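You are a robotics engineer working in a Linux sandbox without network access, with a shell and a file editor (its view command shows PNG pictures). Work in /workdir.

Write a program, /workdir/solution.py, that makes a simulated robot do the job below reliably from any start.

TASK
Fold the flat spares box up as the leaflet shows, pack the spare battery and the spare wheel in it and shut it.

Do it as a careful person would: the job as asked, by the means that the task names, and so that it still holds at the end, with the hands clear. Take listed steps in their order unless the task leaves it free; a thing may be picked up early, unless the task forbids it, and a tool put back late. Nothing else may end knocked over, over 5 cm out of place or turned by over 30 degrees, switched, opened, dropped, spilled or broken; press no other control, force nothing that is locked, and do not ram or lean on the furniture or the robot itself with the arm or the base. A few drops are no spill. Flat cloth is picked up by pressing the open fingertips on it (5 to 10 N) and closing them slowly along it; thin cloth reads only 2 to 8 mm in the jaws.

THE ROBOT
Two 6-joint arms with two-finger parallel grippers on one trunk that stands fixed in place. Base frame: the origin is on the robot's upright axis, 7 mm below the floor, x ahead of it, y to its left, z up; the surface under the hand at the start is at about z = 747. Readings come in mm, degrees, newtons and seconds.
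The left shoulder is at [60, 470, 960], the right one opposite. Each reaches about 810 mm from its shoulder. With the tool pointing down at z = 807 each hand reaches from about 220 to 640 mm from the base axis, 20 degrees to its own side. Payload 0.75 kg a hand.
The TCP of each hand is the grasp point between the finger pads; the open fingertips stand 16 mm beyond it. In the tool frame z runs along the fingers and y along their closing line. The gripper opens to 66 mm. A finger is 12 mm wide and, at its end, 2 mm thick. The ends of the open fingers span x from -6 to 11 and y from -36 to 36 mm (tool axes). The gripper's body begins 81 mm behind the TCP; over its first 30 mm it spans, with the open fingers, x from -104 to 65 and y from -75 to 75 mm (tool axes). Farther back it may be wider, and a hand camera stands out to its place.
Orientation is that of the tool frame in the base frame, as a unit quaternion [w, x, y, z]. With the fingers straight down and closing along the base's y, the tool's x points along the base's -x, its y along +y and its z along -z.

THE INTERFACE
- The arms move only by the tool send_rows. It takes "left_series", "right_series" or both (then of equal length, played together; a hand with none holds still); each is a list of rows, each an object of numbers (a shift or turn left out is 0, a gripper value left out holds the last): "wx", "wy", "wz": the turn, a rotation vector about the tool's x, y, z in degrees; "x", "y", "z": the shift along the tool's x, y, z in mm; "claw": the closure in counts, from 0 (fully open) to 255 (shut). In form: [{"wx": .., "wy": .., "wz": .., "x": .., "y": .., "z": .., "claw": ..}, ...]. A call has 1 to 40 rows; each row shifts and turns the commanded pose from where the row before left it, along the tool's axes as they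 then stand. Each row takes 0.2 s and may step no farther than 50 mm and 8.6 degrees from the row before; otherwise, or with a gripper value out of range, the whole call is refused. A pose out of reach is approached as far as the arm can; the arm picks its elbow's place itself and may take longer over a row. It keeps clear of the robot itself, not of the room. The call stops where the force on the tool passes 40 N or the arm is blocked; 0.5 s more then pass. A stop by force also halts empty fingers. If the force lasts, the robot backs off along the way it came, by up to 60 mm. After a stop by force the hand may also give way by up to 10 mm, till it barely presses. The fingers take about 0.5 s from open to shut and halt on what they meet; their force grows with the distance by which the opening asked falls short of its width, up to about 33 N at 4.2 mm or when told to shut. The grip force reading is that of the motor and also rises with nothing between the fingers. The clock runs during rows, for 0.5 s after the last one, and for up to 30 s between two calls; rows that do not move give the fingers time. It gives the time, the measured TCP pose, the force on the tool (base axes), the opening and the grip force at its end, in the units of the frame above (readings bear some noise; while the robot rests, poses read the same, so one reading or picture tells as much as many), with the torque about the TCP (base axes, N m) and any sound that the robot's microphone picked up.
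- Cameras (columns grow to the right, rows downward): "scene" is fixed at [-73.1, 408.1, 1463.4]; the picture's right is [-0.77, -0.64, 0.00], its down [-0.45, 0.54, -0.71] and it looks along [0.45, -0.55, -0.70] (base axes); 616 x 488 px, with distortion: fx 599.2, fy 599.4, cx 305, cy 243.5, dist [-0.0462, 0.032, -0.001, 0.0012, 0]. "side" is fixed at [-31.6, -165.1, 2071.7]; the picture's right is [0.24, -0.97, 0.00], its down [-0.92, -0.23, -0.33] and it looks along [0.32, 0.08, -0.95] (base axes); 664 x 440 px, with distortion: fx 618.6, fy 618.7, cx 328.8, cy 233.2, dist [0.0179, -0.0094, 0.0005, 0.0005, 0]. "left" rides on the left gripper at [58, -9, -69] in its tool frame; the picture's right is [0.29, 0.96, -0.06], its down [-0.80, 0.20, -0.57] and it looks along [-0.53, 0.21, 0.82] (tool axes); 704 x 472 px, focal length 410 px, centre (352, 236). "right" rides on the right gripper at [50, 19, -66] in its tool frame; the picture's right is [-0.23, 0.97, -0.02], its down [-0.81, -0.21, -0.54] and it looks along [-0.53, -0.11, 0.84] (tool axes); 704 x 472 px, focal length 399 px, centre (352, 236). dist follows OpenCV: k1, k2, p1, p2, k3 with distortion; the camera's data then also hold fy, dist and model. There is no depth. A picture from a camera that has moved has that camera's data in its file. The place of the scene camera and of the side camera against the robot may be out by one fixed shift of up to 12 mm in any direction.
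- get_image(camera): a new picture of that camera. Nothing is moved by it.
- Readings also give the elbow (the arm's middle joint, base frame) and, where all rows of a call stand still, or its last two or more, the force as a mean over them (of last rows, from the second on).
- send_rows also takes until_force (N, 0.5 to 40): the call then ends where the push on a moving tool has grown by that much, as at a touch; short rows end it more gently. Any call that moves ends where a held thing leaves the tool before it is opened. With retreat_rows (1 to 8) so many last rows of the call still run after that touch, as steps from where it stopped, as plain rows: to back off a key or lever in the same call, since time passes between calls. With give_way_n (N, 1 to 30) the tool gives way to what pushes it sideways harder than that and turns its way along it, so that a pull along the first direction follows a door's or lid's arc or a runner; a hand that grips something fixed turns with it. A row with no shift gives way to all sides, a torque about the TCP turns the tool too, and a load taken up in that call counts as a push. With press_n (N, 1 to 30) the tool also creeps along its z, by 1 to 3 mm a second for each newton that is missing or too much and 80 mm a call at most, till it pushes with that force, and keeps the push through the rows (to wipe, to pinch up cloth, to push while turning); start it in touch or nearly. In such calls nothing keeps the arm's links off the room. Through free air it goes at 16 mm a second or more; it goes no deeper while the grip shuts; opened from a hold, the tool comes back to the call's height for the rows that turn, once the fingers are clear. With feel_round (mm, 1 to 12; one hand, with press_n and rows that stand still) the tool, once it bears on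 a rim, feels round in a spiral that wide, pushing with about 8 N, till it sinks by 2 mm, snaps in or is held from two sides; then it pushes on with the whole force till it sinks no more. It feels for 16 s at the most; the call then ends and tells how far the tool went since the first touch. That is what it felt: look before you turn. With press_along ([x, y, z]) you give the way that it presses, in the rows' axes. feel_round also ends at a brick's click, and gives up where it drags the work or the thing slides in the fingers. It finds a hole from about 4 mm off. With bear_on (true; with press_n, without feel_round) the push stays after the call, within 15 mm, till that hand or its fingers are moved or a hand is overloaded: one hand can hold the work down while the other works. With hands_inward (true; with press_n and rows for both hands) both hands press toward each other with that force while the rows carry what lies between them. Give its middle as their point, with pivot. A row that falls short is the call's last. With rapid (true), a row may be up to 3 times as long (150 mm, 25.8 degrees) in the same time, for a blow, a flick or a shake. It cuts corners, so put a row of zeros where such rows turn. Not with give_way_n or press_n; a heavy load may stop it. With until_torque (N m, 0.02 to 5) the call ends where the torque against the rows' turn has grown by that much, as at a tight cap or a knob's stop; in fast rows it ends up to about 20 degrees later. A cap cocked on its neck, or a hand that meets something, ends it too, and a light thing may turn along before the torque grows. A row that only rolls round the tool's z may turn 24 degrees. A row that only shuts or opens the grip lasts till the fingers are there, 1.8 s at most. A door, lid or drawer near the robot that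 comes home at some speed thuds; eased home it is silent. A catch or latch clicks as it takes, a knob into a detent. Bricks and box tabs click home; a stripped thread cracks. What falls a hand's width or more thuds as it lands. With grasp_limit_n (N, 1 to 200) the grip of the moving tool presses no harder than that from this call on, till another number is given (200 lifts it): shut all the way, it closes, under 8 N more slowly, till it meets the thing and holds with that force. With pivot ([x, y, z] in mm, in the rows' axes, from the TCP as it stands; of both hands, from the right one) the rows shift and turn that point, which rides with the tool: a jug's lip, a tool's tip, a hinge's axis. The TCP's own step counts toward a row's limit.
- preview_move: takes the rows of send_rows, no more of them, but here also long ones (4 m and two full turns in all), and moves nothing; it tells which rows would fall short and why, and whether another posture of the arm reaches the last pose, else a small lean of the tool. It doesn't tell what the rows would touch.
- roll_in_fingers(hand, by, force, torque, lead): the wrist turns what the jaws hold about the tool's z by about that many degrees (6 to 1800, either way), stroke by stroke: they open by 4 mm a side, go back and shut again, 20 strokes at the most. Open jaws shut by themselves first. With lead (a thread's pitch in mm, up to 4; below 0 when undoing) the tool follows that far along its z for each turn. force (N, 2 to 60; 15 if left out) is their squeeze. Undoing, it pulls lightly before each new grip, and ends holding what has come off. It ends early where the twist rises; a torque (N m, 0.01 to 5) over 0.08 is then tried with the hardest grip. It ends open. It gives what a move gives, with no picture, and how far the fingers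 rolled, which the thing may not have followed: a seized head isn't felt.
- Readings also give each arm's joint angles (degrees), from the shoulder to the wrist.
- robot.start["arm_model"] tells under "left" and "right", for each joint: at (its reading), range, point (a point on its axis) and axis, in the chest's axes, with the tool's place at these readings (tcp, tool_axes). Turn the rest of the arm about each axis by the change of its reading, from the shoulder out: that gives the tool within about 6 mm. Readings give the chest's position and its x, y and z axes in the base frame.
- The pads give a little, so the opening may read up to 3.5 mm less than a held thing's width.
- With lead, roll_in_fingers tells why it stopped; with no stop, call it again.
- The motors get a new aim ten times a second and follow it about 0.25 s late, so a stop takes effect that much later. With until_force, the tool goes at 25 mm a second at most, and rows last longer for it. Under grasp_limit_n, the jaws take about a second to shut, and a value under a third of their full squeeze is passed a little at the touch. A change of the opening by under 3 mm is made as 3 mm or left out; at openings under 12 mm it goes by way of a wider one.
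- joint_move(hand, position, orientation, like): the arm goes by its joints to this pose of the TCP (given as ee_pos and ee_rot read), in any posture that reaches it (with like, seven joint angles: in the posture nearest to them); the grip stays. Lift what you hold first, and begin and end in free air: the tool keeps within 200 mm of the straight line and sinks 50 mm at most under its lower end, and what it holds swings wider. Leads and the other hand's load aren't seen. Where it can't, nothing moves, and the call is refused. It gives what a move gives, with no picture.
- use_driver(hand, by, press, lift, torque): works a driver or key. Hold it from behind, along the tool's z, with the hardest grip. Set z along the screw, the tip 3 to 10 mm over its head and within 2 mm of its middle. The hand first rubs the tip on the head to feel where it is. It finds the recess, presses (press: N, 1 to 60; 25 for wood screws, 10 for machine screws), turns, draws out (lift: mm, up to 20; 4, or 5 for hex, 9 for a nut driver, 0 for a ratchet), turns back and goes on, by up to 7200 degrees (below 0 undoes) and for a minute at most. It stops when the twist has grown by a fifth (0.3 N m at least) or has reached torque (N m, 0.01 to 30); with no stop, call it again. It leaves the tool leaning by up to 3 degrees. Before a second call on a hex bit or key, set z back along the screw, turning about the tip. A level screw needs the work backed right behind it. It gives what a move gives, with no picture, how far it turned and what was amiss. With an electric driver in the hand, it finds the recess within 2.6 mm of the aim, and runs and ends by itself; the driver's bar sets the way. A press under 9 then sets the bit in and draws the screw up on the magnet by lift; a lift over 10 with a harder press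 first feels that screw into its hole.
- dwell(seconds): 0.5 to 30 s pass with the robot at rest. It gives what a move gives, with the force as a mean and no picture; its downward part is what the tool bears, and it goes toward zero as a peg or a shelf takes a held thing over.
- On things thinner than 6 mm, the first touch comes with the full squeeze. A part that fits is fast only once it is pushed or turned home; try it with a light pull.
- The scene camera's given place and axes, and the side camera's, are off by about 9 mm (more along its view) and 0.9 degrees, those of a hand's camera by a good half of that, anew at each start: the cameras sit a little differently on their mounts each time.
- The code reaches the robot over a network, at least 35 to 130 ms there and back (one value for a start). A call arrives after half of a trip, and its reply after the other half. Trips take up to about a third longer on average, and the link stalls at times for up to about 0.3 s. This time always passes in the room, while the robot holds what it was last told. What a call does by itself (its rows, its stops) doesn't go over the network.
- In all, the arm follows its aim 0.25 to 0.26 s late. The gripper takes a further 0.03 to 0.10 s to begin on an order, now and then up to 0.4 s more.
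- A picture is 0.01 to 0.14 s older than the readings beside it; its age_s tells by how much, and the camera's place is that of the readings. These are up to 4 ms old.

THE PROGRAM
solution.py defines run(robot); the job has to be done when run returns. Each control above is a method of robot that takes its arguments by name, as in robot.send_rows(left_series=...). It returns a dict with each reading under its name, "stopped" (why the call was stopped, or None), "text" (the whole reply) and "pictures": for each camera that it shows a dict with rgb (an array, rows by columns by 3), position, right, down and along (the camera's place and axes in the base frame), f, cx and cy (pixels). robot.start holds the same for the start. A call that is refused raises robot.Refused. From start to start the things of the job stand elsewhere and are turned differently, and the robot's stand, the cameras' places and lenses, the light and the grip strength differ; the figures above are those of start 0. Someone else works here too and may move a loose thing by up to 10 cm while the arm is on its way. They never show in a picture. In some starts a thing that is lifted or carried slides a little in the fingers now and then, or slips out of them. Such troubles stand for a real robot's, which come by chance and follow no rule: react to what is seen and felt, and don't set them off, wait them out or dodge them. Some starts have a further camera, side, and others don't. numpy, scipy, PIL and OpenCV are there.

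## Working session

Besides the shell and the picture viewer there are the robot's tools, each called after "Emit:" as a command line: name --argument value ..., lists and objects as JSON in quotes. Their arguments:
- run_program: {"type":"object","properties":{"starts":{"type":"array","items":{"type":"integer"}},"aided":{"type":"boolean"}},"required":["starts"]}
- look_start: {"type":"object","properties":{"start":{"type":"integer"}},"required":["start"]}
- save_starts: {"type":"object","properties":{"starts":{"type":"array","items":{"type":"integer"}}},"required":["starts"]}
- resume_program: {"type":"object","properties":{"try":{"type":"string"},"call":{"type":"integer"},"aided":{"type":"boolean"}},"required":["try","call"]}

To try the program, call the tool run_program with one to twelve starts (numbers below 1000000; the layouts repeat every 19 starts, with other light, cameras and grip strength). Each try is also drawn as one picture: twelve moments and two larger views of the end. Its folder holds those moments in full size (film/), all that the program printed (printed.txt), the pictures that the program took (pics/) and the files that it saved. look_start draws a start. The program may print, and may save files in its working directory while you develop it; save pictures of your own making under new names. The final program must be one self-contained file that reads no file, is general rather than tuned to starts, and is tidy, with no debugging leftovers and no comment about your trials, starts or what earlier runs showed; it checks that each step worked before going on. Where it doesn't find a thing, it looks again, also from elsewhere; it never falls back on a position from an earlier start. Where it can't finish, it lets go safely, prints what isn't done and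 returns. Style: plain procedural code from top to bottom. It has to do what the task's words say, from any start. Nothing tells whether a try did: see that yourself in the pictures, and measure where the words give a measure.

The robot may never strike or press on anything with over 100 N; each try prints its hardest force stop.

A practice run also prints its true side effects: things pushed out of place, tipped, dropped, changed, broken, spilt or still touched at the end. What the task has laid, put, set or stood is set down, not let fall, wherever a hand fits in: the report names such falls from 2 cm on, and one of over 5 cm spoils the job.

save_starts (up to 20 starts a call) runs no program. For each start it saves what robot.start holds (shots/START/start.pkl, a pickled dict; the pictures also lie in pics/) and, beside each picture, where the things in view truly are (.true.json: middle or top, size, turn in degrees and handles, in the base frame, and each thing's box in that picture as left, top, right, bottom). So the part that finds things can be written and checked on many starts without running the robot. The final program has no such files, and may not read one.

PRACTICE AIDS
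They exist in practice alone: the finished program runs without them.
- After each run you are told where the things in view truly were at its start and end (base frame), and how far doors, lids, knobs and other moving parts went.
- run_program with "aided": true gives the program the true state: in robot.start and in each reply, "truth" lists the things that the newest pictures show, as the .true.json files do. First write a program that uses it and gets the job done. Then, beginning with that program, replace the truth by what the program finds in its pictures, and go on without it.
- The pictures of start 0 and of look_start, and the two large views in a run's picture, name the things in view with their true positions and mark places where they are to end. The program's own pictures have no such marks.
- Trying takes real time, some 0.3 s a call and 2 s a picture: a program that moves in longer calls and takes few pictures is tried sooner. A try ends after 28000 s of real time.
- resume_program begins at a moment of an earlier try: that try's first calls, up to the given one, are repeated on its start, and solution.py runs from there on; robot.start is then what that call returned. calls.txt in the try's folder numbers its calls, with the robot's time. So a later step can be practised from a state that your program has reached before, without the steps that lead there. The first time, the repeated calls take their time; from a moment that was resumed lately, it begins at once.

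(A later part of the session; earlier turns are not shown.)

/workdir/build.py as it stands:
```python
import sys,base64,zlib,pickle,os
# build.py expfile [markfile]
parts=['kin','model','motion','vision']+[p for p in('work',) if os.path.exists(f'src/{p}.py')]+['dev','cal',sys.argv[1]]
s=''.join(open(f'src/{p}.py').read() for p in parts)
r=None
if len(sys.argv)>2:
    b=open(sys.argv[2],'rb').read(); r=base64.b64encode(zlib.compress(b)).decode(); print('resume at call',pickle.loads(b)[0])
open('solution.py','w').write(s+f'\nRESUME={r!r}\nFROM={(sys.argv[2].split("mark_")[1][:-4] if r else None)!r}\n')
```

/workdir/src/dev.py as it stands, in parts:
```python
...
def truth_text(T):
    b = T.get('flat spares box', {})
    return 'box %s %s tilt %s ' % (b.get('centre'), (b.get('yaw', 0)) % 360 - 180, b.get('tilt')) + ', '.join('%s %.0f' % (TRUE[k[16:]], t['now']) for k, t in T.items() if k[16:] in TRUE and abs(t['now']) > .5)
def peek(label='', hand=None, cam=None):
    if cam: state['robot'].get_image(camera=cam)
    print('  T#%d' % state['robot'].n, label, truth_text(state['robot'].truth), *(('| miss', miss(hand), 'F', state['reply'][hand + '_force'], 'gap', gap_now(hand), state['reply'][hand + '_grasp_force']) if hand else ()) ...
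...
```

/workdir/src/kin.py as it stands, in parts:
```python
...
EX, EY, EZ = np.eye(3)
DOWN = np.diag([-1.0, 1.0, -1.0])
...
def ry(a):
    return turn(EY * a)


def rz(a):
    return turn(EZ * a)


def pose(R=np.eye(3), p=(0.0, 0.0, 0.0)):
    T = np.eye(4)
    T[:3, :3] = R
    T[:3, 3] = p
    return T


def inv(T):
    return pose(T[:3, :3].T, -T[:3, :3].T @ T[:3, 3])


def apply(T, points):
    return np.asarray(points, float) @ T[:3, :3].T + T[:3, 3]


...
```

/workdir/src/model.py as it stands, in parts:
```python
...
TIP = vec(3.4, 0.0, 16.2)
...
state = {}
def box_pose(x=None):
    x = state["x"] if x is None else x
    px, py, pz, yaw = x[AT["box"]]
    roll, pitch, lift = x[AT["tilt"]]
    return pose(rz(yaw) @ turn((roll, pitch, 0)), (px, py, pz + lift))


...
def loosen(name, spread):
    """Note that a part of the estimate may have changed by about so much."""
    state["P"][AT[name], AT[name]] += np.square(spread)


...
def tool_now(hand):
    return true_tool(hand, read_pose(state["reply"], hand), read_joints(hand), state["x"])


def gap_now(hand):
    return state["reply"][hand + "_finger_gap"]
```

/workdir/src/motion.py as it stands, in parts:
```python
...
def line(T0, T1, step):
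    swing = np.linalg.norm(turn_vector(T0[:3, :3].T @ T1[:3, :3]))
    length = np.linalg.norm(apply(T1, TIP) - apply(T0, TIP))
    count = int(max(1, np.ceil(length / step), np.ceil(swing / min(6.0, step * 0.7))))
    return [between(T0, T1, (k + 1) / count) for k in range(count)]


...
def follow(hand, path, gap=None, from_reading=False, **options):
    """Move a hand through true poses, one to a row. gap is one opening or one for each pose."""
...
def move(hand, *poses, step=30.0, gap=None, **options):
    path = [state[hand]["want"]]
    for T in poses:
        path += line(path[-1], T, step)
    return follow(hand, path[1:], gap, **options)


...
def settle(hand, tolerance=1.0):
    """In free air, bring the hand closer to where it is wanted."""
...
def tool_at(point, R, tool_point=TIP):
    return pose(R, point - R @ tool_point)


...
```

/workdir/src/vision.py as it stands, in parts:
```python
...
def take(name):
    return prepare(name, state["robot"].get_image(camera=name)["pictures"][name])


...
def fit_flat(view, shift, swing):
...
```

Emit:
resume_program --try "006_start10" --call 45 --aided true

```text
start 10: the program ran to its end; ended at 135 s after 30 calls; force stops 0; side effects: pit box is still touched; picture: runs/007_start10/film.png
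truly, at the start (base frame, mm): flat spares box middle [390.0, -187.0, 735.0], turned 179.0 degrees; spare battery middle [449.0, 105.0, 743.0], turned -31.0 degrees; flat spares box inside top [390.0, -189.0, 737.0], turned 179.0 degrees; spare wheel middle [343.0, 54.0, 743.0], turned -85.0 degrees; flat spares box right side middle [274.0, -185.0, 735.0], turned to 0.0 degrees (shut 90.0, open 0.0); flat spares box right front ear middle [276.0, -63.0, 735.0], turned to -0.0 degrees (shut 90.0, open 0.0); flat spares box front wall middle [392.0, -66.0, 735.0], turned to -0.0 degrees (shut 90.0, open 0.0); flat spares box wall top middle [392.0, -39.0, 735.0], turned to -0.0 degrees (shut 90.0, open 0.0); flat spares box right back ear middle [272.0, -305.0, 735.0], turned to 0.0 degrees (shut 90.0, open 0.0); flat spares box back wall middle [388.0, -308.0, 735.0], turned to -0.0 degrees (shut 90.0, open 0.0); flat spares box inner wall middle [392.0, -12.0, 735.0], turned to 0.0 degrees (shut 90.0, open 0.0); flat spares box left side middle [505.0, -189.0, 735.0], turned to 0.0 degrees (shut 90.0, open 0.0); flat spares box left front ear middle [507.0, -66.0, 735.0], turned to -0.0 degrees (shut 90.0, open 0.0); flat spares box left back ear middle [503.0, -309.0, 735.0], turned to 0.0 degrees (shut 90.0, open 0.0); flat spares box right lid wing middle [280.0, -425.0, 735.0], turned to 0.0 degrees (shut 90.0, open 0.0); flat spares box lid middle [386.0, -423.0, 735.0], turned to 0.0 degrees (shut 90.0, open 0.0)
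truly, at the end (base frame, mm): flat spares box middle [392.0, -189.0, 735.0], turned 180.0 degrees; spare battery middle [449.0, 105.0, 743.0], turned -31.0 degrees; flat spares box inside top [392.0, -191.0, 737.0], turned 180.0 degrees; spare wheel middle [343.0, 54.0, 743.0], turned -85.0 degrees; flat spares box right side middle [276.0, -189.0, 736.0], turned to 1.0 degrees (shut 90.0, open 0.0); flat spares box front wall middle [392.0, -69.0, 736.0], turned to 0.0 degrees (shut 90.0, open 0.0); flat spares box wall top middle [393.0, -41.0, 736.0], turned to -0.0 degrees (shut 90.0, open 0.0); flat spares box right back ear middle [276.0, -309.0, 736.0], turned to 0.0 degrees (shut 90.0, open 0.0); flat spares box left front ear middle [508.0, -68.0, 736.0], turned to 0.0 degrees (shut 90.0, open 0.0); flat spares box inner wall middle [393.0, -14.0, 736.0], turned to -0.0 degrees (shut 90.0, open 0.0); flat spares box left side middle [507.0, -190.0, 736.0], turned to 0.0 degrees (shut 90.0, open 0.0); flat spares box back wall middle [391.0, -310.0, 735.0], turned to -0.0 degrees (shut 90.0, open 0.0); flat spares box right front ear middle [277.0, -66.0, 736.0], turned to 0.0 degrees (shut 90.0, open 0.0); flat spares box right lid wing middle [285.0, -428.0, 736.0], turned to 0.0 degrees (shut 90.0, open 0.0); flat spares box left back ear middle [507.0, -310.0, 736.0], turned to 0.0 degrees (shut 90.0, open 0.0); flat spares box lid middle [390.0, -426.0, 735.0], turned to 0.0 degrees (shut 90.0, open 0.0)
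truly, parts that move: flat spares box right side turns from 90 (shut) to 0 (open) degrees: 0 at the start, 0 to 1 on the way, 1 at the end; flat spares box right front ear turns from 90 (shut) to 0 (open) degrees: -0 at the start, -0 to -0 on the way, 0 at the end; flat spares box front wall turns from 90 (shut) to 0 (open) degrees: -0 at the start, -0 to -0 on the way, 0 at the end; flat spares box wall top turns from 90 (shut) to 0 (open) degrees: -0 at the start, -0 to -0 on the way, -0 at the end; flat spares box right back ear turns from 90 (shut) to 0 (open) degrees: 0 at the start, 0 to 0 on the way, 0 at the end; flat spares box back wall turns from 90 (shut) to 0 (open) degrees: -0 at the start, -0 to -0 on the way, -0 at the end; flat spares box inner wall turns from 90 (shut) to 0 (open) degrees: 0 at the start, 0 to 0 on the way, -0 at the end; flat spares box left side turns from 90 (shut) to 0 (open) degrees: 0 at the start, 0 to 0 on the way, 0 at the end
```

```bash
cd /workdir && cat runs/007_start10/out.txt; ls runs/007_start10/pics
```

```text
[ 51.   68.3  44.4  38.7  41.5 116.3]
  T#50 hold box [390.0, -189.0, 735.0] -1.0 tilt 0  | miss [-0.1 -4.1 10.2] F [-5.5, 8.6, 8.6] gap 40.1 0.3
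  T#56 down box [390.0, -189.0, 735.0] -1.0 tilt 0  | miss [ 0.2 -0.1  0. ] F [-5.9, -7.4, 11.4] gap 66.0 0.0
  T#57 push box [390.0, -189.0, 735.0] -1.0 tilt 0  | miss [-6.2  0.4 -0.2] F [-13.2, -5.4, 12.5] gap 66.0 0.7
  T#58 lift 5 box [391.0, -189.0, 735.0] 0.0 tilt 0 near side 1 | miss [-2.6 -2.  -2.1] F [-2.7, -2.4, -7.2] gap 66.0 0.0
  T#59 lift 10 box [392.0, -189.0, 736.0] 0.0 tilt 0 near side 1 | miss [-1.3 -0.3 -1.3] F [-2.8, -0.5, -5.8] gap 66.0 0.1
  T#60 lift 20 box [392.0, -189.0, 735.0] 0.0 tilt 0 near side 1 | miss [-0.3 -0.1 -1.1] F [-1.8, -1.0, -7.0] gap 66.0 0.1
  T#61 lift 30 box [392.0, -189.0, 735.0] 0.0 tilt 0 near side 1 | miss [-0.3 -0.3 -0.9] F [-2.6, -0.7, -7.4] gap 66.0 0.0
  T#62 pic box [392.0, -189.0, 735.0] 0.0 tilt 0 near side 1 | miss [-0.3 -0.3 -0.9] F [-2.6, -0.7, -7.4] gap 66.0 0.0
MARK lifted 62 t 99.0
  T#63 fold 60 box [392.0, -189.0, 735.0] 0.0 tilt 0 near side 1 | miss [-0.1 -0.5  0.3] F [-2.2, -0.8, -6.3] gap 66.0 0.0
  T#64 back box [392.0, -189.0, 735.0] 0.0 tilt 0 near side 1 | miss [0.9 0.8 0.6] F [1.6, 1.4, 4.5] gap 66.0 0.0
  T#65 fold 90 box [392.0, -189.0, 735.0] 0.0 tilt 0 near side 1 | miss [-0.3 -0.3 -0.6] F [-6.6, -3.5, 2.6] gap 66.0 0.0
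  T#66 back box [392.0, -189.0, 735.0] 0.0 tilt 0 near side 1 | miss [ 1.3  0.  -0.1] F [2.4, 1.8, 4.1] gap 66.0 0.0
  T#67 fold 110 box [392.0, -189.0, 735.0] 0.0 tilt 0 near side 1 | miss [-0.1  0.5 -1.3] F [-6.5, -4.9, 2.9] gap 66.0 0.1
  T#68 back box [392.0, -189.0, 735.0] 0.0 tilt 0 near side 1 | miss [-0.2 -0.2  1.1] F [2.8, 2.0, 4.3] gap 66.0 0.1
  T#69 fold 130 box [392.0, -189.0, 735.0] 0.0 tilt 0 near side 1 | miss [-0.7  0.1 -1.1] F [-7.9, -3.9, 1.7] gap 66.0 0.1
  T#70 back box [392.0, -189.0, 735.0] 0.0 tilt 0 near side 1 | miss [-0.6 -0.6 -0. ] F [2.9, 1.5, 4.0] gap 66.0 0.0
  T#71 fold 150 box [392.0, -189.0, 735.0] 0.0 tilt 0 near side 1 | miss [-0.6 -0.2 -1.3] F [-7.3, -4.4, 3.3] gap 66.0 0.1
  T#72 back box [392.0, -189.0, 735.0] 0.0 tilt 0 near side 1 | miss [-1.3  0.8  0.4] F [2.4, 0.9, 4.8] gap 66.0 0.1
  T#73 pic box [392.0, -189.0, 735.0] 0.0 tilt 0 near side 1 | miss [-1.3  0.8  0.4] F [2.4, 0.9, 4.8] gap 66.0 0.1
  T#75 later box [392.0, -189.0, 735.0] 0.0 tilt 0 near side 1 | miss [-1.3  0.8  0.4] F [2.4, 0.9, 4.8] gap 66.0 0.1
078_right.json
078_right.png
093_right.json
093_right.png
096_scene.json
096_scene.png
```

View /workdir/runs/007_start10/film.png

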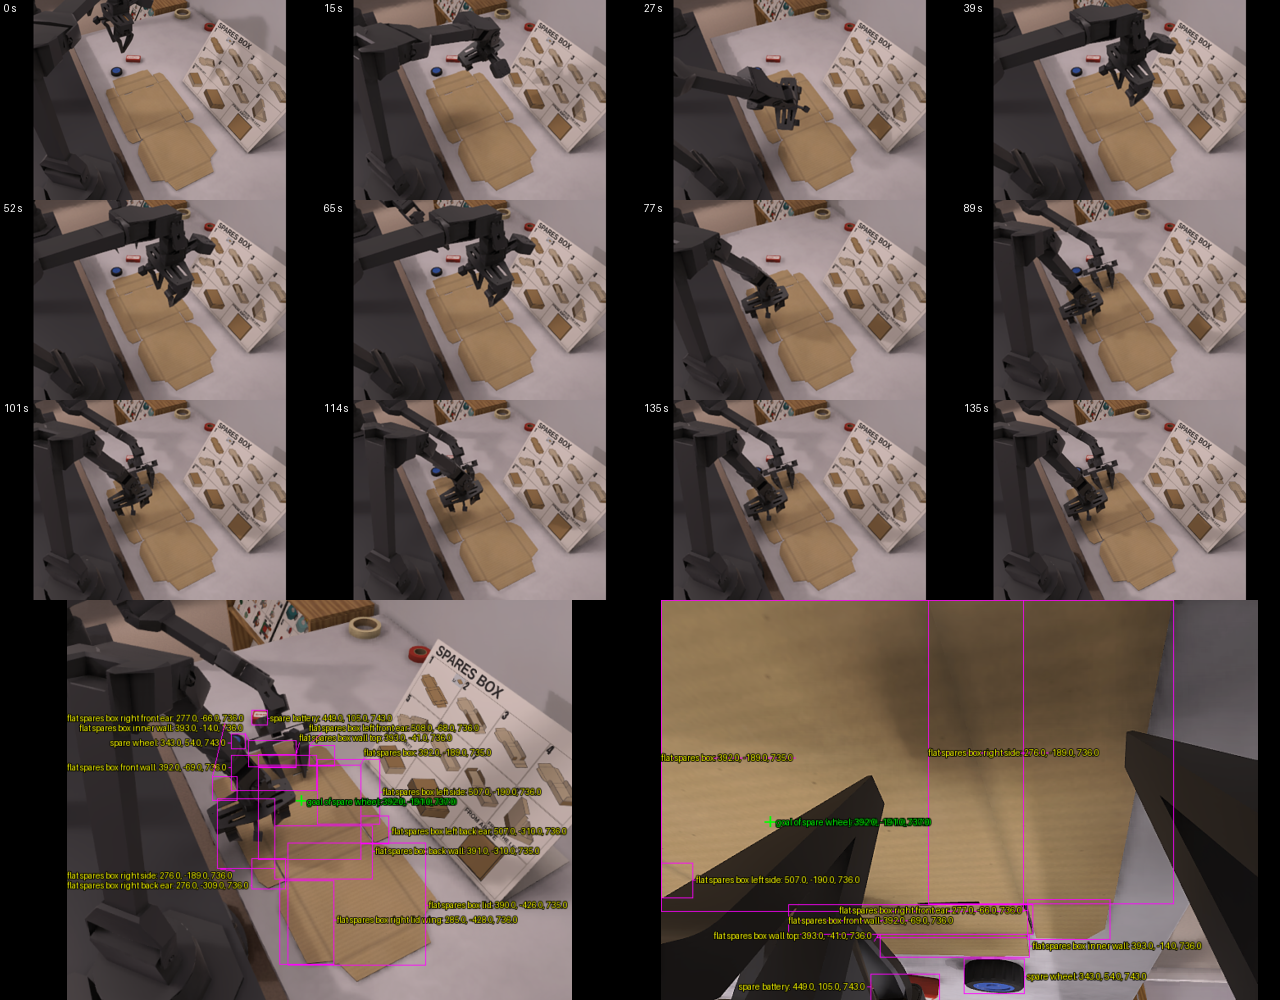

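```bash
cd /workdir && cat > src/exp5.py <<'E'
def main():
    B = box_pose(); RB = B[:3, :3]
    h = 'right'
    R0 = RB @ rz(90) @ DOWN
    side = np.sign(R0[:, 1] @ -RB[:, 0])
    def at(x, z, tilt, gap):
        return tool_at(apply(B, (x, -20, z)), RB @ ry(tilt) @ RB.T @ R0, TIP - EY * side * gap / 2)
    def where():
        T = inv(B) @ tool_now(h); g = gap_now(h)
        return 'A %s B %s' % (apply(T, TIP - EY * side * g / 2), apply(T, TIP + EY * side * g / 2))
    move(h, at(-80, 10, -2.2, 66)); settle(h, .6)
    move(h, at(-80, -3, -2.2, 66), step=3); peek('down ' + where(), h)
    follow(h, line(state[h]['want'], at(-80, -3, -2.2, 59), 1), gap=0, grasp_limit_n=7); peek('shut ' + where(), h)
    follow(h, [state[h]['want']] * 3); peek('wait ' + where(), h, 'right')
    for t in (0, 2, 4, 6, 8, 12, 16, 20, 25, 30, 35, 40):
        move(h, at(-80, -3, t, gap_now(h)), step=3); peek('tilt %d ' % t + where(), h)
    peek('pic', h, 'right')
    T = state[h]['want']
    follow(h, [T] * 3, gap=66); peek('open', h)
    move(h, pose(p=(0, 0, 60)) @ T, step=10); peek('up', h, 'right')
E
python3 build.py exp5 runs/006_start10/mark_cal.pkl
```

```text
resume at call 45
```

Emit:
resume_program --try "006_start10" --call 45 --aided true

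```text
start 10: the program ran to its end; ended at 104 s after 24 calls; force stops 1, the hardest at 46 N; side effects: none; picture: runs/008_start10/film.png
truly, at the start (base frame, mm): flat spares box middle [390.0, -187.0, 735.0], turned 179.0 degrees; spare battery middle [449.0, 105.0, 743.0], turned -31.0 degrees; flat spares box inside top [390.0, -189.0, 737.0], turned 179.0 degrees; spare wheel middle [343.0, 54.0, 743.0], turned -85.0 degrees; flat spares box right side middle [274.0, -185.0, 735.0], turned to 0.0 degrees (shut 90.0, open 0.0); flat spares box right front ear middle [276.0, -63.0, 735.0], turned to -0.0 degrees (shut 90.0, open 0.0); flat spares box front wall middle [392.0, -66.0, 735.0], turned to -0.0 degrees (shut 90.0, open 0.0); flat spares box wall top middle [392.0, -39.0, 735.0], turned to -0.0 degrees (shut 90.0, open 0.0); flat spares box right back ear middle [272.0, -305.0, 735.0], turned to 0.0 degrees (shut 90.0, open 0.0); flat spares box back wall middle [388.0, -308.0, 735.0], turned to -0.0 degrees (shut 90.0, open 0.0); flat spares box inner wall middle [392.0, -12.0, 735.0], turned to 0.0 degrees (shut 90.0, open 0.0); flat spares box left side middle [505.0, -189.0, 735.0], turned to 0.0 degrees (shut 90.0, open 0.0); flat spares box left front ear middle [507.0, -66.0, 735.0], turned to -0.0 degrees (shut 90.0, open 0.0); flat spares box left back ear middle [503.0, -309.0, 735.0], turned to 0.0 degrees (shut 90.0, open 0.0); flat spares box right lid wing middle [280.0, -425.0, 735.0], turned to 0.0 degrees (shut 90.0, open 0.0); flat spares box lid middle [386.0, -423.0, 735.0], turned to 0.0 degrees (shut 90.0, open 0.0)
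truly, at the end (base frame, mm): flat spares box middle [407.0, -175.0, 736.0], turned 179.0 degrees; spare battery middle [449.0, 105.0, 743.0], turned -31.0 degrees; flat spares box inside top [407.0, -177.0, 737.0], turned 179.0 degrees; spare wheel middle [343.0, 54.0, 743.0], turned -85.0 degrees; flat spares box right side middle [292.0, -174.0, 736.0], turned to 0.1 degrees (shut 90.0, open 0.0); flat spares box right back ear middle [291.0, -294.0, 736.0], turned to 0.1 degrees (shut 90.0, open 0.0); flat spares box back wall middle [406.0, -296.0, 736.0], turned to -0.0 degrees (shut 90.0, open 0.0); flat spares box right front ear middle [293.0, -52.0, 736.0], turned to 0.0 degrees (shut 90.0, open 0.0); flat spares box front wall middle [409.0, -55.0, 736.0], turned to 0.2 degrees (shut 90.0, open 0.0); flat spares box wall top middle [409.0, -27.0, 736.0], turned to -0.0 degrees (shut 90.0, open 0.0); flat spares box left side middle [523.0, -177.0, 736.0], turned to 0.0 degrees (shut 90.0, open 0.0); flat spares box right lid wing middle [299.0, -414.0, 736.0], turned to 0.0 degrees (shut 90.0, open 0.0); flat spares box inner wall middle [409.0, 0.0, 736.0], turned to -0.0 degrees (shut 90.0, open 0.0); flat spares box left back ear middle [522.0, -297.0, 736.0], turned to 0.0 degrees (shut 90.0, open 0.0); flat spares box lid middle [405.0, -412.0, 735.0], turned to 0.0 degrees (shut 90.0, open 0.0); flat spares box left front ear middle [524.0, -54.0, 736.0], turned to 0.1 degrees (shut 90.0, open 0.0)
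truly, parts that move: flat spares box right side turns from 90 (shut) to 0 (open) degrees: 0 at the start, 0 to 12.5 on the way, 0.1 at the end; flat spares box right front ear turns from 90 (shut) to 0 (open) degrees: -0 at the start, -0 to -0 on the way, 0 at the end; flat spares box front wall turns from 90 (shut) to 0 (open) degrees: -0 at the start, -0 to 0.2 on the way, 0.2 at the end; flat spares box wall top turns from 90 (shut) to 0 (open) degrees: -0 at the start, -0 to -0 on the way, -0 at the end; flat spares box right back ear turns from 90 (shut) to 0 (open) degrees: 0 at the start, 0 to 0.1 on the way, 0.1 at the end; flat spares box back wall turns from 90 (shut) to 0 (open) degrees: -0 at the start, -0 to 0.1 on the way, -0 at the end; flat spares box inner wall turns from 90 (shut) to 0 (open) degrees: 0 at the start, 0 to 0 on the way, -0 at the end; flat spares box left side turns from 90 (shut) to 0 (open) degrees: 0 at the start, 0 to 0 on the way, 0 at the end
```

```bash
cd /workdir && cat $(ls -d runs/* | tail -1)/out.txt
```

```text
  T#50 down A [-79.1 -20.    2.9] B [-144.2  -19.     0.2] box [390.0, -187.0, 735.0] -1.0 tilt 0  | miss [1.3 0.5 5.8] F [-8.1, -10.4, 20.5] gap 65.2 0.1
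  T#51 shut A [-79.2 -19.5   3.2] B [-138.3  -18.6    0.5] box [390.0, -186.0, 735.0] -1.0 tilt 0  | miss [0.7 0.9 6. ] F [-9.0, -12.4, 19.3] gap 59.2 5.8
  T#53 wait A [-79.  -19.3   3.2] B [-138.2  -18.6    0.5] box [390.0, -186.0, 735.0] -1.0 tilt 0  | miss [0.9 1.  6. ] F [-9.4, -11.7, 19.7] gap 59.2 5.7
  T#54 tilt 0 A [-78.3 -18.6   3.1] B [-137.5  -17.7    2.9] box [391.0, -185.0, 735.0] -1.0 tilt 0 near side 3 | miss [1.7 1.8 6. ] F [-9.4, -11.8, 20.2] gap 59.2 5.3
  T#55 tilt 2 A [-78.4 -18.3   3.1] B [-137.4  -17.4    4.7] box [391.0, -185.0, 735.0] -1.0 tilt 0 near side 5 | miss [1.7 2.1 5.9] F [-10.3, -11.4, 19.4] gap 59.0 6.0
  T#56 tilt 4 A [-78.6 -18.1   3.5] B [-137.4  -17.3    6.8] box [391.0, -185.0, 735.0] -1.0 tilt 0 near side 7 | miss [1.4 2.3 6.1] F [-10.0, -11.4, 18.9] gap 58.9 6.0
  T#57 tilt 6 A [-78.2 -18.    3.2] B [-136.6  -17.1    9.2] box [391.0, -185.0, 735.0] -1.0 tilt 0 near side 10 | miss [1.9 2.4 6.1] F [-10.4, -11.0, 19.0] gap 58.7 6.6
  T#58 tilt 8 A [-78.  -17.7   3.3] B [-136.1  -16.8   10.9] box [391.0, -185.0, 735.0] -1.0 tilt 0 near side 12 | miss [2.  2.7 6. ] F [-10.3, -11.7, 20.7] gap 58.6 5.2
  T#59 tilt 12 A [-81.5 -16.3   3.6] B [-124.8  -16.2   12.2] box [389.0, -183.0, 735.0] -1.0 tilt 0  | miss [5.6 3.7 4.8] F [-0.9, -4.0, 12.9] gap 44.2 0.9
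  T#60 tilt 16 A [-86.  -16.    3.8] B [-110.5  -16.1   10.5] box [385.0, -182.0, 735.0] -1.0 tilt 0  | miss [3.1 3.9 4.1] F [-5.6, -5.5, 10.5] gap 25.4 0.1
  T#61 tilt 20 A [-91.6 -16.4   3.8] B [-91.6 -16.4   3.8] box [381.0, -182.0, 735.0] 0.0 tilt 0  | miss [0.4 3.6 2.4] F [-7.8, -6.7, 8.8] gap 0.0 16.5
  T#62 tilt 25 A [-85.1 -15.2   3.6] B [-85.1 -15.2   3.6] box [386.0, -181.0, 735.0] 0.0 tilt 0  | miss [-5.   4.9  6.6] F [-15.2, -6.8, 19.1] gap 0.0 16.2
  T#63 tilt 30 A [-84.3 -14.9   3.7] B [-84.3 -14.9   3.7] box [387.0, -180.0, 735.0] 0.0 tilt 0  | miss [-4.2  5.2  6.7] F [-13.6, -5.8, 16.1] gap 0.0 16.8
  T#64 tilt 35 A [-83.7 -14.8   3.7] B [-83.7 -14.8   3.7] box [388.0, -180.0, 735.0] 0.0 tilt 0  | miss [-3.6  5.3  6.7] F [-14.3, -7.2, 15.7] gap 0.0 15.9
  T#65 tilt 40 A [-83.5 -14.7   3.9] B [-83.5 -14.7   3.9] box [388.0, -180.0, 735.0] 0.0 tilt 0  | miss [-3.4  5.4  6.9] F [-13.4, -6.3, 14.6] gap 0.0 16.2
  T#66 pic box [388.0, -180.0, 735.0] 0.0 tilt 0  | miss [-3.4  5.4  6.9] F [-13.4, -6.3, 14.6] gap 0.0 16.2
   #67 stops so far: 1, the hardest at 46 N
   #67 stopped in row 1 (right hand): the force on the tool passed its limit at 46 N (the readings are from after the stop); the commanded pose is now the measured one
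STOPPED stopped in row 1 (right hand): the force on the tool passed its limit at 46 N (the readings are from after the stop); the commanded pose is now the measured one
  T#67 open box [396.0, -178.0, 735.0] 0.0 tilt 0  | miss [0. 0. 0.] F [-0.4, -0.1, 2.2] gap 26.9 0.0
   #68 stops so far: 1, the hardest at 46 N
  T#69 up box [407.0, -175.0, 736.0] -1.0 tilt 0  | miss [1.5 2.7 3.2] F [9.5, 6.4, -4.5] gap 65.8 0.1
```

```bash
cd /workdir && cat > src/exp5.py <<'E'
def main():
    B = box_pose(); RB = B[:3, :3]
    h = 'right'
    R0 = RB @ rz(90) @ DOWN
    side = np.sign(R0[:, 1] @ -RB[:, 0])
    def at(x, z, tilt, gap):
        return tool_at(apply(B, (x, -20, z)), RB @ ry(tilt) @ RB.T @ R0, TIP - EY * side * gap / 2)
    def where():
        T = inv(B) @ tool_now(h); g = gap_now(h)
        return 'A %s B %s' % (apply(T, TIP - EY * side * g / 2), apply(T, TIP + EY * side * g / 2))
    move(h, at(-80, 10, -2.8, 66)); settle(h, .6)
    move(h, at(-80, -5, -2.8, 66), step=3); peek('down ' + where(), h)
    follow(h, line(state[h]['want'], at(-80, -5, -2.8, 59), 1), gap=0, grasp_limit_n=15); peek('shut ' + where(), h)
    for t in (2, 6, 10, 14, 18, 24, 30, 36):
        move(h, at(-80, -5, t, gap_now(h)), step=3); peek('tilt %d ' % t + where(), h)
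        if gap_now(h) < 48: break
    peek('pic', h, 'right')
    move(h, at(-80, 4, t, gap_now(h)), step=3); peek('unload ' + where(), h)
    T = state[h]['want']
    follow(h, [pose(p=(0, 0, 6)) @ T] * 3, gap=66); peek('open', h)
    move(h, pose(p=(0, 0, 60)) @ T, step=10); peek('up', h, 'right')
E
python3 build.py exp5 runs/006_start10/mark_cal.pkl
```

```text
resume at call 45
```

Emit:
resume_program --try "006_start10" --call 45 --aided true

```text
start 10: the program ran to its end; ended at 92 s after 13 calls; force stops 1, the hardest at 47 N; side effects: none; picture: runs/009_start10/film.png
truly, at the start (base frame, mm): flat spares box middle [390.0, -187.0, 735.0], turned 179.0 degrees; spare battery middle [449.0, 105.0, 743.0], turned -31.0 degrees; flat spares box inside top [390.0, -189.0, 737.0], turned 179.0 degrees; spare wheel middle [343.0, 54.0, 743.0], turned -85.0 degrees; flat spares box right side middle [274.0, -185.0, 735.0], turned to 0.0 degrees (shut 90.0, open 0.0); flat spares box right front ear middle [276.0, -63.0, 735.0], turned to -0.0 degrees (shut 90.0, open 0.0); flat spares box front wall middle [392.0, -66.0, 735.0], turned to -0.0 degrees (shut 90.0, open 0.0); flat spares box wall top middle [392.0, -39.0, 735.0], turned to -0.0 degrees (shut 90.0, open 0.0); flat spares box right back ear middle [272.0, -305.0, 735.0], turned to 0.0 degrees (shut 90.0, open 0.0); flat spares box back wall middle [388.0, -308.0, 735.0], turned to -0.0 degrees (shut 90.0, open 0.0); flat spares box inner wall middle [392.0, -12.0, 735.0], turned to 0.0 degrees (shut 90.0, open 0.0); flat spares box left side middle [505.0, -189.0, 735.0], turned to 0.0 degrees (shut 90.0, open 0.0); flat spares box left front ear middle [507.0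, -66.0, 735.0], turned to -0.0 degrees (shut 90.0, open 0.0); flat spares box left back ear middle [503.0, -309.0, 735.0], turned to 0.0 degrees (shut 90.0, open 0.0); flat spares box right lid wing middle [280.0, -425.0, 735.0], turned to 0.0 degrees (shut 90.0, open 0.0); flat spares box lid middle [386.0, -423.0, 735.0], turned to 0.0 degrees (shut 90.0, open 0.0)
truly, at the end (base frame, mm): flat spares box middle [393.0, -187.0, 736.0], turned 178.0 degrees; spare battery middle [449.0, 105.0, 743.0], turned -31.0 degrees; flat spares box inside top [393.0, -188.0, 737.0], turned 178.0 degrees; spare wheel middle [343.0, 54.0, 743.0], turned -85.0 degrees; flat spares box right side middle [277.0, -183.0, 736.0], turned to 0.0 degrees (shut 90.0, open 0.0); flat spares box right back ear middle [273.0, -303.0, 736.0], turned to 0.0 degrees (shut 90.0, open 0.0); flat spares box back wall middle [389.0, -307.0, 735.0], turned to -0.0 degrees (shut 90.0, open 0.0); flat spares box right front ear middle [282.0, -60.0, 736.0], turned to 0.2 degrees (shut 90.0, open 0.0); flat spares box front wall middle [397.0, -66.0, 736.0], turned to 0.0 degrees (shut 90.0, open 0.0); flat spares box wall top middle [398.0, -38.0, 736.0], turned to 0.0 degrees (shut 90.0, open 0.0); flat spares box left side middle [509.0, -190.0, 735.0], turned to -0.0 degrees (shut 90.0, open 0.0); flat spares box inner wall middle [399.0, -12.0, 736.0], turned to 0.0 degrees (shut 90.0, open 0.0); flat spares box right lid wing middle [279.0, -422.0, 736.0], turned to 0.0 degrees (shut 90.0, open 0.0); flat spares box left back ear middle [504.0, -311.0, 736.0], turned to 0.0 degrees (shut 90.0, open 0.0); flat spares box lid middle [385.0, -423.0, 735.0], turned to 0.0 degrees (shut 90.0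, open 0.0); flat spares box left front ear middle [512.0, -68.0, 736.0], turned to 0.0 degrees (shut 90.0, open 0.0)
truly, parts that move: flat spares box right side turns from 90 (shut) to 0 (open) degrees: 0 at the start, 0 to 0 on the way, 0 at the end; flat spares box right front ear turns from 90 (shut) to 0 (open) degrees: -0 at the start, -0 to 0.2 on the way, 0.2 at the end; flat spares box front wall turns from 90 (shut) to 0 (open) degrees: -0 at the start, -0 to -0 on the way, 0 at the end; flat spares box wall top turns from 90 (shut) to 0 (open) degrees: -0 at the start, -0 to -0 on the way, 0 at the end; flat spares box right back ear turns from 90 (shut) to 0 (open) degrees: 0 at the start, 0 to 0 on the way, 0 at the end; flat spares box back wall turns from 90 (shut) to 0 (open) degrees: -0 at the start, -0 to -0 on the way, -0 at the end; flat spares box inner wall turns from 90 (shut) to 0 (open) degrees: 0 at the start, 0 to 0 on the way, 0 at the end; flat spares box left side turns from 90 (shut) to 0 (open) degrees: 0 at the start, 0 to 0 on the way, -0 at the end
```

```bash
cd /workdir && cat $(ls -d runs/* | tail -1)/out.txt
```

```text
  T#51 down A [-80.6 -18.8   3.7] B [-146.5  -19.3    0.3] box [390.0, -187.0, 735.0] -1.0 tilt 0  | miss [-0.6  1.   8.6] F [-5.5, -10.8, 27.7] gap 66.0 0.1
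   #52 stops so far: 1, the hardest at 47 N
   #52 stopped in row 2 (right hand): the force on the tool passed its limit at 47 N (the readings are from after the stop); the commanded pose is now the measured one
STOPPED stopped in row 2 (right hand): the force on the tool passed its limit at 47 N (the readings are from after the stop); the commanded pose is now the measured one
  T#52 shut A [-84.6 -18.2   3.2] B [-145.2  -19.     0.4] box [389.0, -187.0, 735.0] -1.0 tilt 0  | miss [0. 0. 0.] F [1.9, 1.8, 1.5] gap 60.7 0.0
   #53 stops so far: 1, the hardest at 47 N
  T#53 tilt 2 A [-100.   -14.2    3.2] B [-108.4  -14.2    3.3] box [392.0, -186.0, 735.0] -2.0 tilt 0  | miss [6.2 5.7 7.2] F [-3.3, -6.3, 10.4] gap 8.4 0.8
  T#54 pic box [390.0, -185.0, 735.0] -2.0 tilt 0  | miss [6.2 5.7 7.2] F [-3.3, -6.3, 10.4] gap 8.4 0.8
   #55 stops so far: 1, the hardest at 47 N
  T#55 unload A [-84.  -16.9   6.9] B [-84.  -16.9   6.9] box [393.0, -187.0, 736.0] -2.0 tilt 0  | miss [0.2 3.1 2.8] F [-6.9, -6.4, 2.7] gap 0.0 16.9
   #56 stops so far: 1, the hardest at 47 N
  T#56 open box [393.0, -187.0, 736.0] -2.0 tilt 0  | miss [1.8 3.  3. ] F [-2.6, -1.8, -6.0] gap 66.0 0.1
   #57 stops so far: 1, the hardest at 47 N
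  T#58 up box [393.0, -187.0, 736.0] -2.0 tilt 0  | miss [2.7 2.1 4.8] F [-0.8, -1.2, -6.4] gap 66.0 0.0
```

```bash
cd /workdir && cat > src/exp5.py <<'E'
def main():
    h = 'right'
    def at(x, z, tilt, gap):
        return tool_at(apply(B, (x, -20, z)), RB @ ry(tilt) @ RB.T @ R0, TIP - EY * side * gap / 2)
    def where():
        T = inv(B) @ tool_now(h); g = gap_now(h)
        return 'A %s B %s' % (apply(T, TIP - EY * side * g / 2)[::2], apply(T, TIP + EY * side * g / 2)[::2])
    for limit in (10, 14, 20):
        print('LIMIT', limit)
        B = box_pose(); RB = B[:3, :3]
        R0 = RB @ rz(90) @ DOWN
        side = np.sign(R0[:, 1] @ -RB[:, 0])
        move(h, at(-80, 10, -2.0, 66)); settle(h, .6)
        move(h, at(-80, -3, -2.0, 66), step=3); peek('down ' + where(), h)
        follow(h, line(state[h]['want'], at(-78, -3, -2.0, 59), 1), gap=0, grasp_limit_n=limit); peek('shut ' + where(), h)
        for t in (4, 8, 12, 16, 20, 25, 30, 36):
            move(h, at(-78, -3, t, max(52, gap_now(h))), step=3); peek('tilt %d ' % t + where(), h)
            if gap_now(h) < 48: break
        ok = gap_now(h) > 48
        move(h, at(-78, 3, t, max(52, gap_now(h))), step=3); peek('unload ' + where(), h)
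        T = state[h]['want']
        follow(h, [pose(p=(0, 0, 6)) @ T] * 3, gap=66); peek('open', h)
        move(h, pose(p=(0, 0, 60)) @ T, at(-40, 180, 0, 66), step=20); settle(h); peek('up', h)
        if ok: break
        loosen('box', [5, 5, 0, 2]); fit_flat(take(h), 15, 3)
E
python3 build.py exp5 runs/006_start10/mark_cal.pkl
```

```text
resume at call 45
```

Emit:
resume_program --try "006_start10" --call 45 --aided true

```text
start 10: the program ran to its end; ended at 135 s after 44 calls; force stops 0; side effects: none; picture: runs/010_start10/film.png
truly, at the start (base frame, mm): flat spares box middle [390.0, -187.0, 735.0], turned 179.0 degrees; spare battery middle [449.0, 105.0, 743.0], turned -31.0 degrees; flat spares box inside top [390.0, -189.0, 737.0], turned 179.0 degrees; spare wheel middle [343.0, 54.0, 743.0], turned -85.0 degrees; flat spares box right side middle [274.0, -185.0, 735.0], turned to 0.0 degrees (shut 90.0, open 0.0); flat spares box right front ear middle [276.0, -63.0, 735.0], turned to -0.0 degrees (shut 90.0, open 0.0); flat spares box front wall middle [392.0, -66.0, 735.0], turned to -0.0 degrees (shut 90.0, open 0.0); flat spares box wall top middle [392.0, -39.0, 735.0], turned to -0.0 degrees (shut 90.0, open 0.0); flat spares box right back ear middle [272.0, -305.0, 735.0], turned to 0.0 degrees (shut 90.0, open 0.0); flat spares box back wall middle [388.0, -308.0, 735.0], turned to -0.0 degrees (shut 90.0, open 0.0); flat spares box inner wall middle [392.0, -12.0, 735.0], turned to 0.0 degrees (shut 90.0, open 0.0); flat spares box left side middle [505.0, -189.0, 735.0], turned to 0.0 degrees (shut 90.0, open 0.0); flat spares box left front ear middle [507.0, -66.0, 735.0], turned to -0.0 degrees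 (shut 90.0, open 0.0); flat spares box left back ear middle [503.0, -309.0, 735.0], turned to 0.0 degrees (shut 90.0, open 0.0); flat spares box right lid wing middle [280.0, -425.0, 735.0], turned to 0.0 degrees (shut 90.0, open 0.0); flat spares box lid middle [386.0, -423.0, 735.0], turned to 0.0 degrees (shut 90.0, open 0.0)
truly, at the end (base frame, mm): flat spares box middle [426.0, -184.0, 736.0], turned 176.0 degrees; spare battery middle [449.0, 105.0, 743.0], turned -31.0 degrees; flat spares box inside top [426.0, -185.0, 737.0], turned 176.0 degrees; spare wheel middle [343.0, 54.0, 743.0], turned -85.0 degrees; flat spares box right side middle [310.0, -176.0, 735.0], turned to -0.0 degrees (shut 90.0, open 0.0); flat spares box right back ear middle [303.0, -296.0, 736.0], turned to 0.8 degrees (shut 90.0, open 0.0); flat spares box right front ear middle [318.0, -54.0, 736.0], turned to 0.6 degrees (shut 90.0, open 0.0); flat spares box back wall middle [418.0, -304.0, 736.0], turned to -0.0 degrees (shut 90.0, open 0.0); flat spares box front wall middle [433.0, -63.0, 736.0], turned to 0.0 degrees (shut 90.0, open 0.0); flat spares box wall top middle [435.0, -36.0, 736.0], turned to -0.0 degrees (shut 90.0, open 0.0); flat spares box right lid wing middle [305.0, -416.0, 736.0], turned to 0.0 degrees (shut 90.0, open 0.0); flat spares box inner wall middle [437.0, -9.0, 736.0], turned to -0.0 degrees (shut 90.0, open 0.0); flat spares box left side middle [541.0, -191.0, 736.0], turned to 0.0 degrees (shut 90.0, open 0.0); flat spares box lid middle [411.0, -419.0, 735.0], turned to 0.0 degrees (shut 90.0, open 0.0); flat spares box left back ear middle [533.0, -311.0, 736.0], turned to 0.0 degrees (shut 90.0, open 0.0); flat spares box left front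 ear middle [549.0, -69.0, 736.0], turned to 0.0 degrees (shut 90.0, open 0.0)
truly, parts that move: flat spares box right side turns from 90 (shut) to 0 (open) degrees: 0 at the start, 0 to 12.5 on the way, -0 at the end; flat spares box right front ear turns from 90 (shut) to 0 (open) degrees: -0 at the start, -0 to 0.6 on the way, 0.6 at the end; flat spares box front wall turns from 90 (shut) to 0 (open) degrees: -0 at the start, -0 to 0.1 on the way, 0 at the end; flat spares box wall top turns from 90 (shut) to 0 (open) degrees: -0 at the start, -0 to -0 on the way, -0 at the end; flat spares box right back ear turns from 90 (shut) to 0 (open) degrees: 0 at the start, 0 to 0.8 on the way, 0.8 at the end; flat spares box back wall turns from 90 (shut) to 0 (open) degrees: -0 at the start, -0 to 0.1 on the way, -0 at the end; flat spares box inner wall turns from 90 (shut) to 0 (open) degrees: 0 at the start, 0 to 0 on the way, -0 at the end; flat spares box left side turns from 90 (shut) to 0 (open) degrees: 0 at the start, 0 to 0 on the way, 0 at the end
```

```bash
cd /workdir && cat $(ls -d runs/* | tail -1)/out.txt
```

```text
LIMIT 10
  T#50 down A [-79.4   3. ] B [-144.3    0.6] box [390.0, -187.0, 735.0] -1.0 tilt 0  | miss [1.2 0.3 6. ] F [-7.1, -11.1, 20.7] gap 65.0 0.0
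  T#51 shut A [-79.    3.1] B [-137.1    1. ] box [391.0, -185.0, 735.0] -1.0 tilt 0  | miss [-0.5  2.3  6.1] F [-11.5, -11.8, 19.4] gap 58.2 9.5
  T#52 tilt 4 A [-78.2   3.3] B [-136.     7.1] box [392.0, -184.0, 735.0] -1.0 tilt 0 near side 7 | miss [-0.   3.5  6.1] F [-10.8, -10.4, 18.2] gap 58.0 9.0
  T#53 tilt 8 A [-77.8   3.3] B [-134.9   11.1] box [392.0, -184.0, 735.0] -1.0 tilt 0 near side 12 | miss [0.4 3.6 6.2] F [-9.6, -9.7, 18.2] gap 57.7 9.5
  T#54 tilt 12 A [-82.6   3.6] B [-121.7   11.7] box [389.0, -183.0, 736.0] -1.0 tilt 0  | miss [4.1 3.7 4.6] F [-2.7, -4.1, 9.0] gap 40.0 0.3
  T#55 unload A [-95.7   6.6] B [-111.5    9.9] box [386.0, -183.0, 736.0] -1.0 tilt 0  | miss [-0.1  2.4 -0.2] F [0.4, 1.7, -5.6] gap 16.1 0.0
  T#56 open box [387.0, -183.0, 735.0] -1.0 tilt 0  | miss [ 1.4  0.9 -1.2] F [-1.2, -1.6, -6.9] gap 66.0 0.2
  T#60 up box [387.0, -183.0, 735.0] -1.0 tilt 0  | miss [-0.3 -0.2  0.2] F [-6.1, -6.6, -0.3] gap 66.0 0.1
fit right 209 210 [-3.  6.  0.  0.] [ 387.8 -185.3  733.8   -1. ] [-0.   0.   0.   0.  -0.   0.1]
LIMIT 14
  T#67 down A [-80.2   2.9] B [-145.4    0.6] box [388.0, -182.0, 735.0] -1.0 tilt 0  | miss [0.2 0.9 5.9] F [-7.4, -11.0, 18.4] gap 65.2 0.1
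  T#68 shut A [-81.5   3. ] B [-137.8    0.9] box [389.0, -181.0, 735.0] -1.0 tilt 0  | miss [-2.1  2.2  6. ] F [-10.2, -7.2, 16.2] gap 56.3 12.6
  T#69 tilt 4 A [-81.    3.2] B [-133.8    6.6] box [392.0, -181.0, 735.0] -1.0 tilt 0 near side 7 | miss [-1.3  3.5  5.9] F [-9.9, -7.6, 13.6] gap 53.0 11.6
  T#70 tilt 8 A [-93.    3.5] B [-109.7    5.7] box [390.0, -181.0, 736.0] -1.0 tilt 0 near side 2 | miss [2.9 2.1 3.9] F [-3.2, -3.6, 4.0] gap 16.8 0.4
  T#71 unload A [-102.6    6.2] B [-102.6    6.2] box [389.0, -181.0, 736.0] -1.0 tilt 0 near side 1 | miss [ 1.1  0.1 -0.4] F [-2.2, -2.3, -6.4] gap 0.0 11.9
  T#72 open box [389.0, -181.0, 736.0] -1.0 tilt 0 near side 1 | miss [1.7 1.5 1.1] F [1.1, 0.6, -7.1] gap 66.0 0.1
  T#76 up box [389.0, -181.0, 736.0] -1.0 tilt 0 near side 1 | miss [-0.8  0.3  0.1] F [-6.0, -7.7, -2.3] gap 66.0 0.0
fit right 202 203 [0. 3. 0. 0.] [ 388.6 -184.1  733.9   -1.4] [ 0.   0.  -0.   0.   0.   0.2]
LIMIT 20
  T#81 down A [-78.2   3. ] B [-143.1    0.4] box [389.0, -181.0, 735.0] -1.0 tilt 0 near side 1 | miss [2.3 1.1 5.8] F [-7.9, -9.4, 20.4] gap 65.0 0.0
  T#82 shut A [-91.   3.] B [-122.2    1.6] box [405.0, -179.0, 736.0] -2.0 tilt 0  | miss [1.  5.4 6.4] F [-11.4, -6.9, 21.8] gap 31.2 21.2
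  T#83 tilt 4 A [-103.8    3.1] B [-103.8    3.1] box [424.0, -182.0, 736.0] -4.0 tilt 0 near back ear 1, near front ear 1 | miss [0.3 6.7 4.3] F [-11.2, -4.2, 12.5] gap 0.0 16.4
  T#84 unload A [-102.     4.1] B [-102.     4.1] box [426.0, -184.0, 736.0] -4.0 tilt 0 near back ear 1, near front ear 1 | miss [ 2.   2.4 -0.7] F [0.9, 1.1, -6.1] gap 0.0 16.5
  T#85 open box [426.0, -184.0, 736.0] -4.0 tilt 0 near back ear 1, near front ear 1 | miss [ 3.3  2.3 -0.7] F [1.8, 1.7, -6.1] gap 66.0 0.2
  T#88 up box [426.0, -184.0, 736.0] -4.0 tilt 0 near back ear 1, near front ear 1 | miss [ 0.2 -0.2 -0.3] F [4.5, 5.2, -1.9] gap 66.0 0.2
fit right 11 204 [15. -3.  0. -3.] [ 388.4 -184.1  733.9   -3.4] [ 0.  0. -0. -0. -0.  0.]
```

```bash
cd /workdir && sed -i "s/'%s %.0f' % (TRUE/'%s %.1f' % (TRUE/; s/abs(t\['now'\]) > .5/abs(t['now']) > 1.2/" src/dev.py && cat > src/exp5.py <<'E'
def main():
    h = 'right'
    def at(x, z, tilt, gap):
        return tool_at(apply(B, (x, -20, z)), RB @ ry(tilt) @ RB.T @ R0, TIP - EY * side * gap / 2)
    def show(l):
        T = inv(B) @ tool_now(h); g = gap_now(h); t = state['robot'].truth
        a = t['flat spares box right side']['now']; b = apply(T, TIP + EY * side * g / 2); A = apply(T, TIP - EY * side * g / 2)
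        r = ry(-a) @ (b - (-91.5, 0, 1.5))
        print(l, 'A', A[::2], 'Brel', r[::2], 'angle', a, 'gap', g, state['reply'][h + '_grasp_force'], state['reply'][h + '_force'], t['flat spares box']['centre'][0])
    for limit, t0 in ((8, -2.4), (4, -2.4)):
        print('LIMIT', limit)
        B = box_pose(); RB = B[:3, :3]
        R0 = RB @ rz(90) @ DOWN
        side = np.sign(R0[:, 1] @ -RB[:, 0])
        move(h, at(-80, 10, t0, 66)); settle(h, .6)
        move(h, at(-81, -3, t0, 66), step=3); show('down')
        follow(h, line(state[h]['want'], at(-80, -3, t0, 59), 1), gap=0, grasp_limit_n=limit); show('shut')
        for t in (0, 4, 6, 7, 8, 8.5, 9, 9.5, 10, 11, 12, 13, 14, 16, 18, 20, 25, 30, 36):
            move(h, at(-80, -3, t, max(52, gap_now(h))), step=3); show('tilt %.1f' % t)
            if t == 8 and limit == 8: take(h)
            if gap_now(h) < 50: break
        ok = gap_now(h) > 50
        move(h, at(-78, 3, t, max(52, gap_now(h))), step=3); show('unload')
        T = state[h]['want']
        follow(h, [pose(p=(0, 0, 6)) @ T] * 3, gap=66)
        move(h, pose(p=(0, 0, 60)) @ T, at(-40, 180, 0, 66), step=20); settle(h); peek('up', h)
        if ok: break
        loosen('box', [5, 5, 0, 2]); fit_flat(take(h), 15, 3)
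E
python3 build.py exp5 runs/006_start10/mark_cal.pkl
```

```text
resume at call 45
```

Emit:
resume_program --try "006_start10" --call 45 --aided true

```text
start 10: the program ran to its end; ended at 123 s after 40 calls; force stops 0; side effects: none; picture: runs/011_start10/film.png
truly, at the start (base frame, mm): flat spares box middle [390.0, -187.0, 735.0], turned 179.0 degrees; spare battery middle [449.0, 105.0, 743.0], turned -31.0 degrees; flat spares box inside top [390.0, -189.0, 737.0], turned 179.0 degrees; spare wheel middle [343.0, 54.0, 743.0], turned -85.0 degrees; flat spares box right side middle [274.0, -185.0, 735.0], turned to 0.0 degrees (shut 90.0, open 0.0); flat spares box right front ear middle [276.0, -63.0, 735.0], turned to -0.0 degrees (shut 90.0, open 0.0); flat spares box front wall middle [392.0, -66.0, 735.0], turned to -0.0 degrees (shut 90.0, open 0.0); flat spares box wall top middle [392.0, -39.0, 735.0], turned to -0.0 degrees (shut 90.0, open 0.0); flat spares box right back ear middle [272.0, -305.0, 735.0], turned to 0.0 degrees (shut 90.0, open 0.0); flat spares box back wall middle [388.0, -308.0, 735.0], turned to -0.0 degrees (shut 90.0, open 0.0); flat spares box inner wall middle [392.0, -12.0, 735.0], turned to 0.0 degrees (shut 90.0, open 0.0); flat spares box left side middle [505.0, -189.0, 735.0], turned to 0.0 degrees (shut 90.0, open 0.0); flat spares box left front ear middle [507.0, -66.0, 735.0], turned to -0.0 degrees (shut 90.0, open 0.0); flat spares box left back ear middle [503.0, -309.0, 735.0], turned to 0.0 degrees (shut 90.0, open 0.0); flat spares box right lid wing middle [280.0, -425.0, 735.0], turned to 0.0 degrees (shut 90.0, open 0.0); flat spares box lid middle [386.0, -423.0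, 735.0], turned to 0.0 degrees (shut 90.0, open 0.0)
truly, at the end (base frame, mm): flat spares box middle [393.0, -180.0, 735.0], turned 179.0 degrees; spare battery middle [449.0, 105.0, 743.0], turned -31.0 degrees; flat spares box inside top [393.0, -181.0, 737.0], turned 179.0 degrees; spare wheel middle [343.0, 54.0, 743.0], turned -85.0 degrees; flat spares box right side middle [277.0, -177.0, 736.0], turned to 0.3 degrees (shut 90.0, open 0.0); flat spares box right back ear middle [275.0, -297.0, 736.0], turned to 0.1 degrees (shut 90.0, open 0.0); flat spares box back wall middle [390.0, -300.0, 736.0], turned to 0.0 degrees (shut 90.0, open 0.0); flat spares box right front ear middle [280.0, -55.0, 736.0], turned to 0.0 degrees (shut 90.0, open 0.0); flat spares box front wall middle [396.0, -59.0, 736.0], turned to 0.0 degrees (shut 90.0, open 0.0); flat spares box wall top middle [396.0, -32.0, 736.0], turned to -0.0 degrees (shut 90.0, open 0.0); flat spares box left side middle [508.0, -182.0, 736.0], turned to 0.0 degrees (shut 90.0, open 0.0); flat spares box inner wall middle [397.0, -5.0, 736.0], turned to -0.0 degrees (shut 90.0, open 0.0); flat spares box left back ear middle [506.0, -303.0, 736.0], turned to 0.0 degrees (shut 90.0, open 0.0); flat spares box right lid wing middle [282.0, -417.0, 736.0], turned to 0.0 degrees (shut 90.0, open 0.0); flat spares box lid middle [387.0, -416.0, 736.0], turned to -0.0 degrees (shut 90.0, open 0.0); flat spares box left front ear middle [511.0, -60.0, 736.0], turned to 0.0 degrees (shut 90.0, open 0.0)
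truly, parts that move: flat spares box right side turns from 90 (shut) to 0 (open) degrees: 0 at the start, 0 to 14.9 on the way, 0.3 at the end; flat spares box right front ear turns from 90 (shut) to 0 (open) degrees: -0 at the start, -0 to -0 on the way, 0 at the end; flat spares box front wall turns from 90 (shut) to 0 (open) degrees: -0 at the start, -0 to -0 on the way, 0 at the end; flat spares box wall top turns from 90 (shut) to 0 (open) degrees: -0 at the start, -0 to -0 on the way, -0 at the end; flat spares box right back ear turns from 90 (shut) to 0 (open) degrees: 0 at the start, 0 to 0.1 on the way, 0.1 at the end; flat spares box back wall turns from 90 (shut) to 0 (open) degrees: -0 at the start, -0 to -0 on the way, 0 at the end; flat spares box inner wall turns from 90 (shut) to 0 (open) degrees: 0 at the start, 0 to 0 on the way, -0 at the end; flat spares box left side turns from 90 (shut) to 0 (open) degrees: 0 at the start, 0 to 0 on the way, 0 at the end
```

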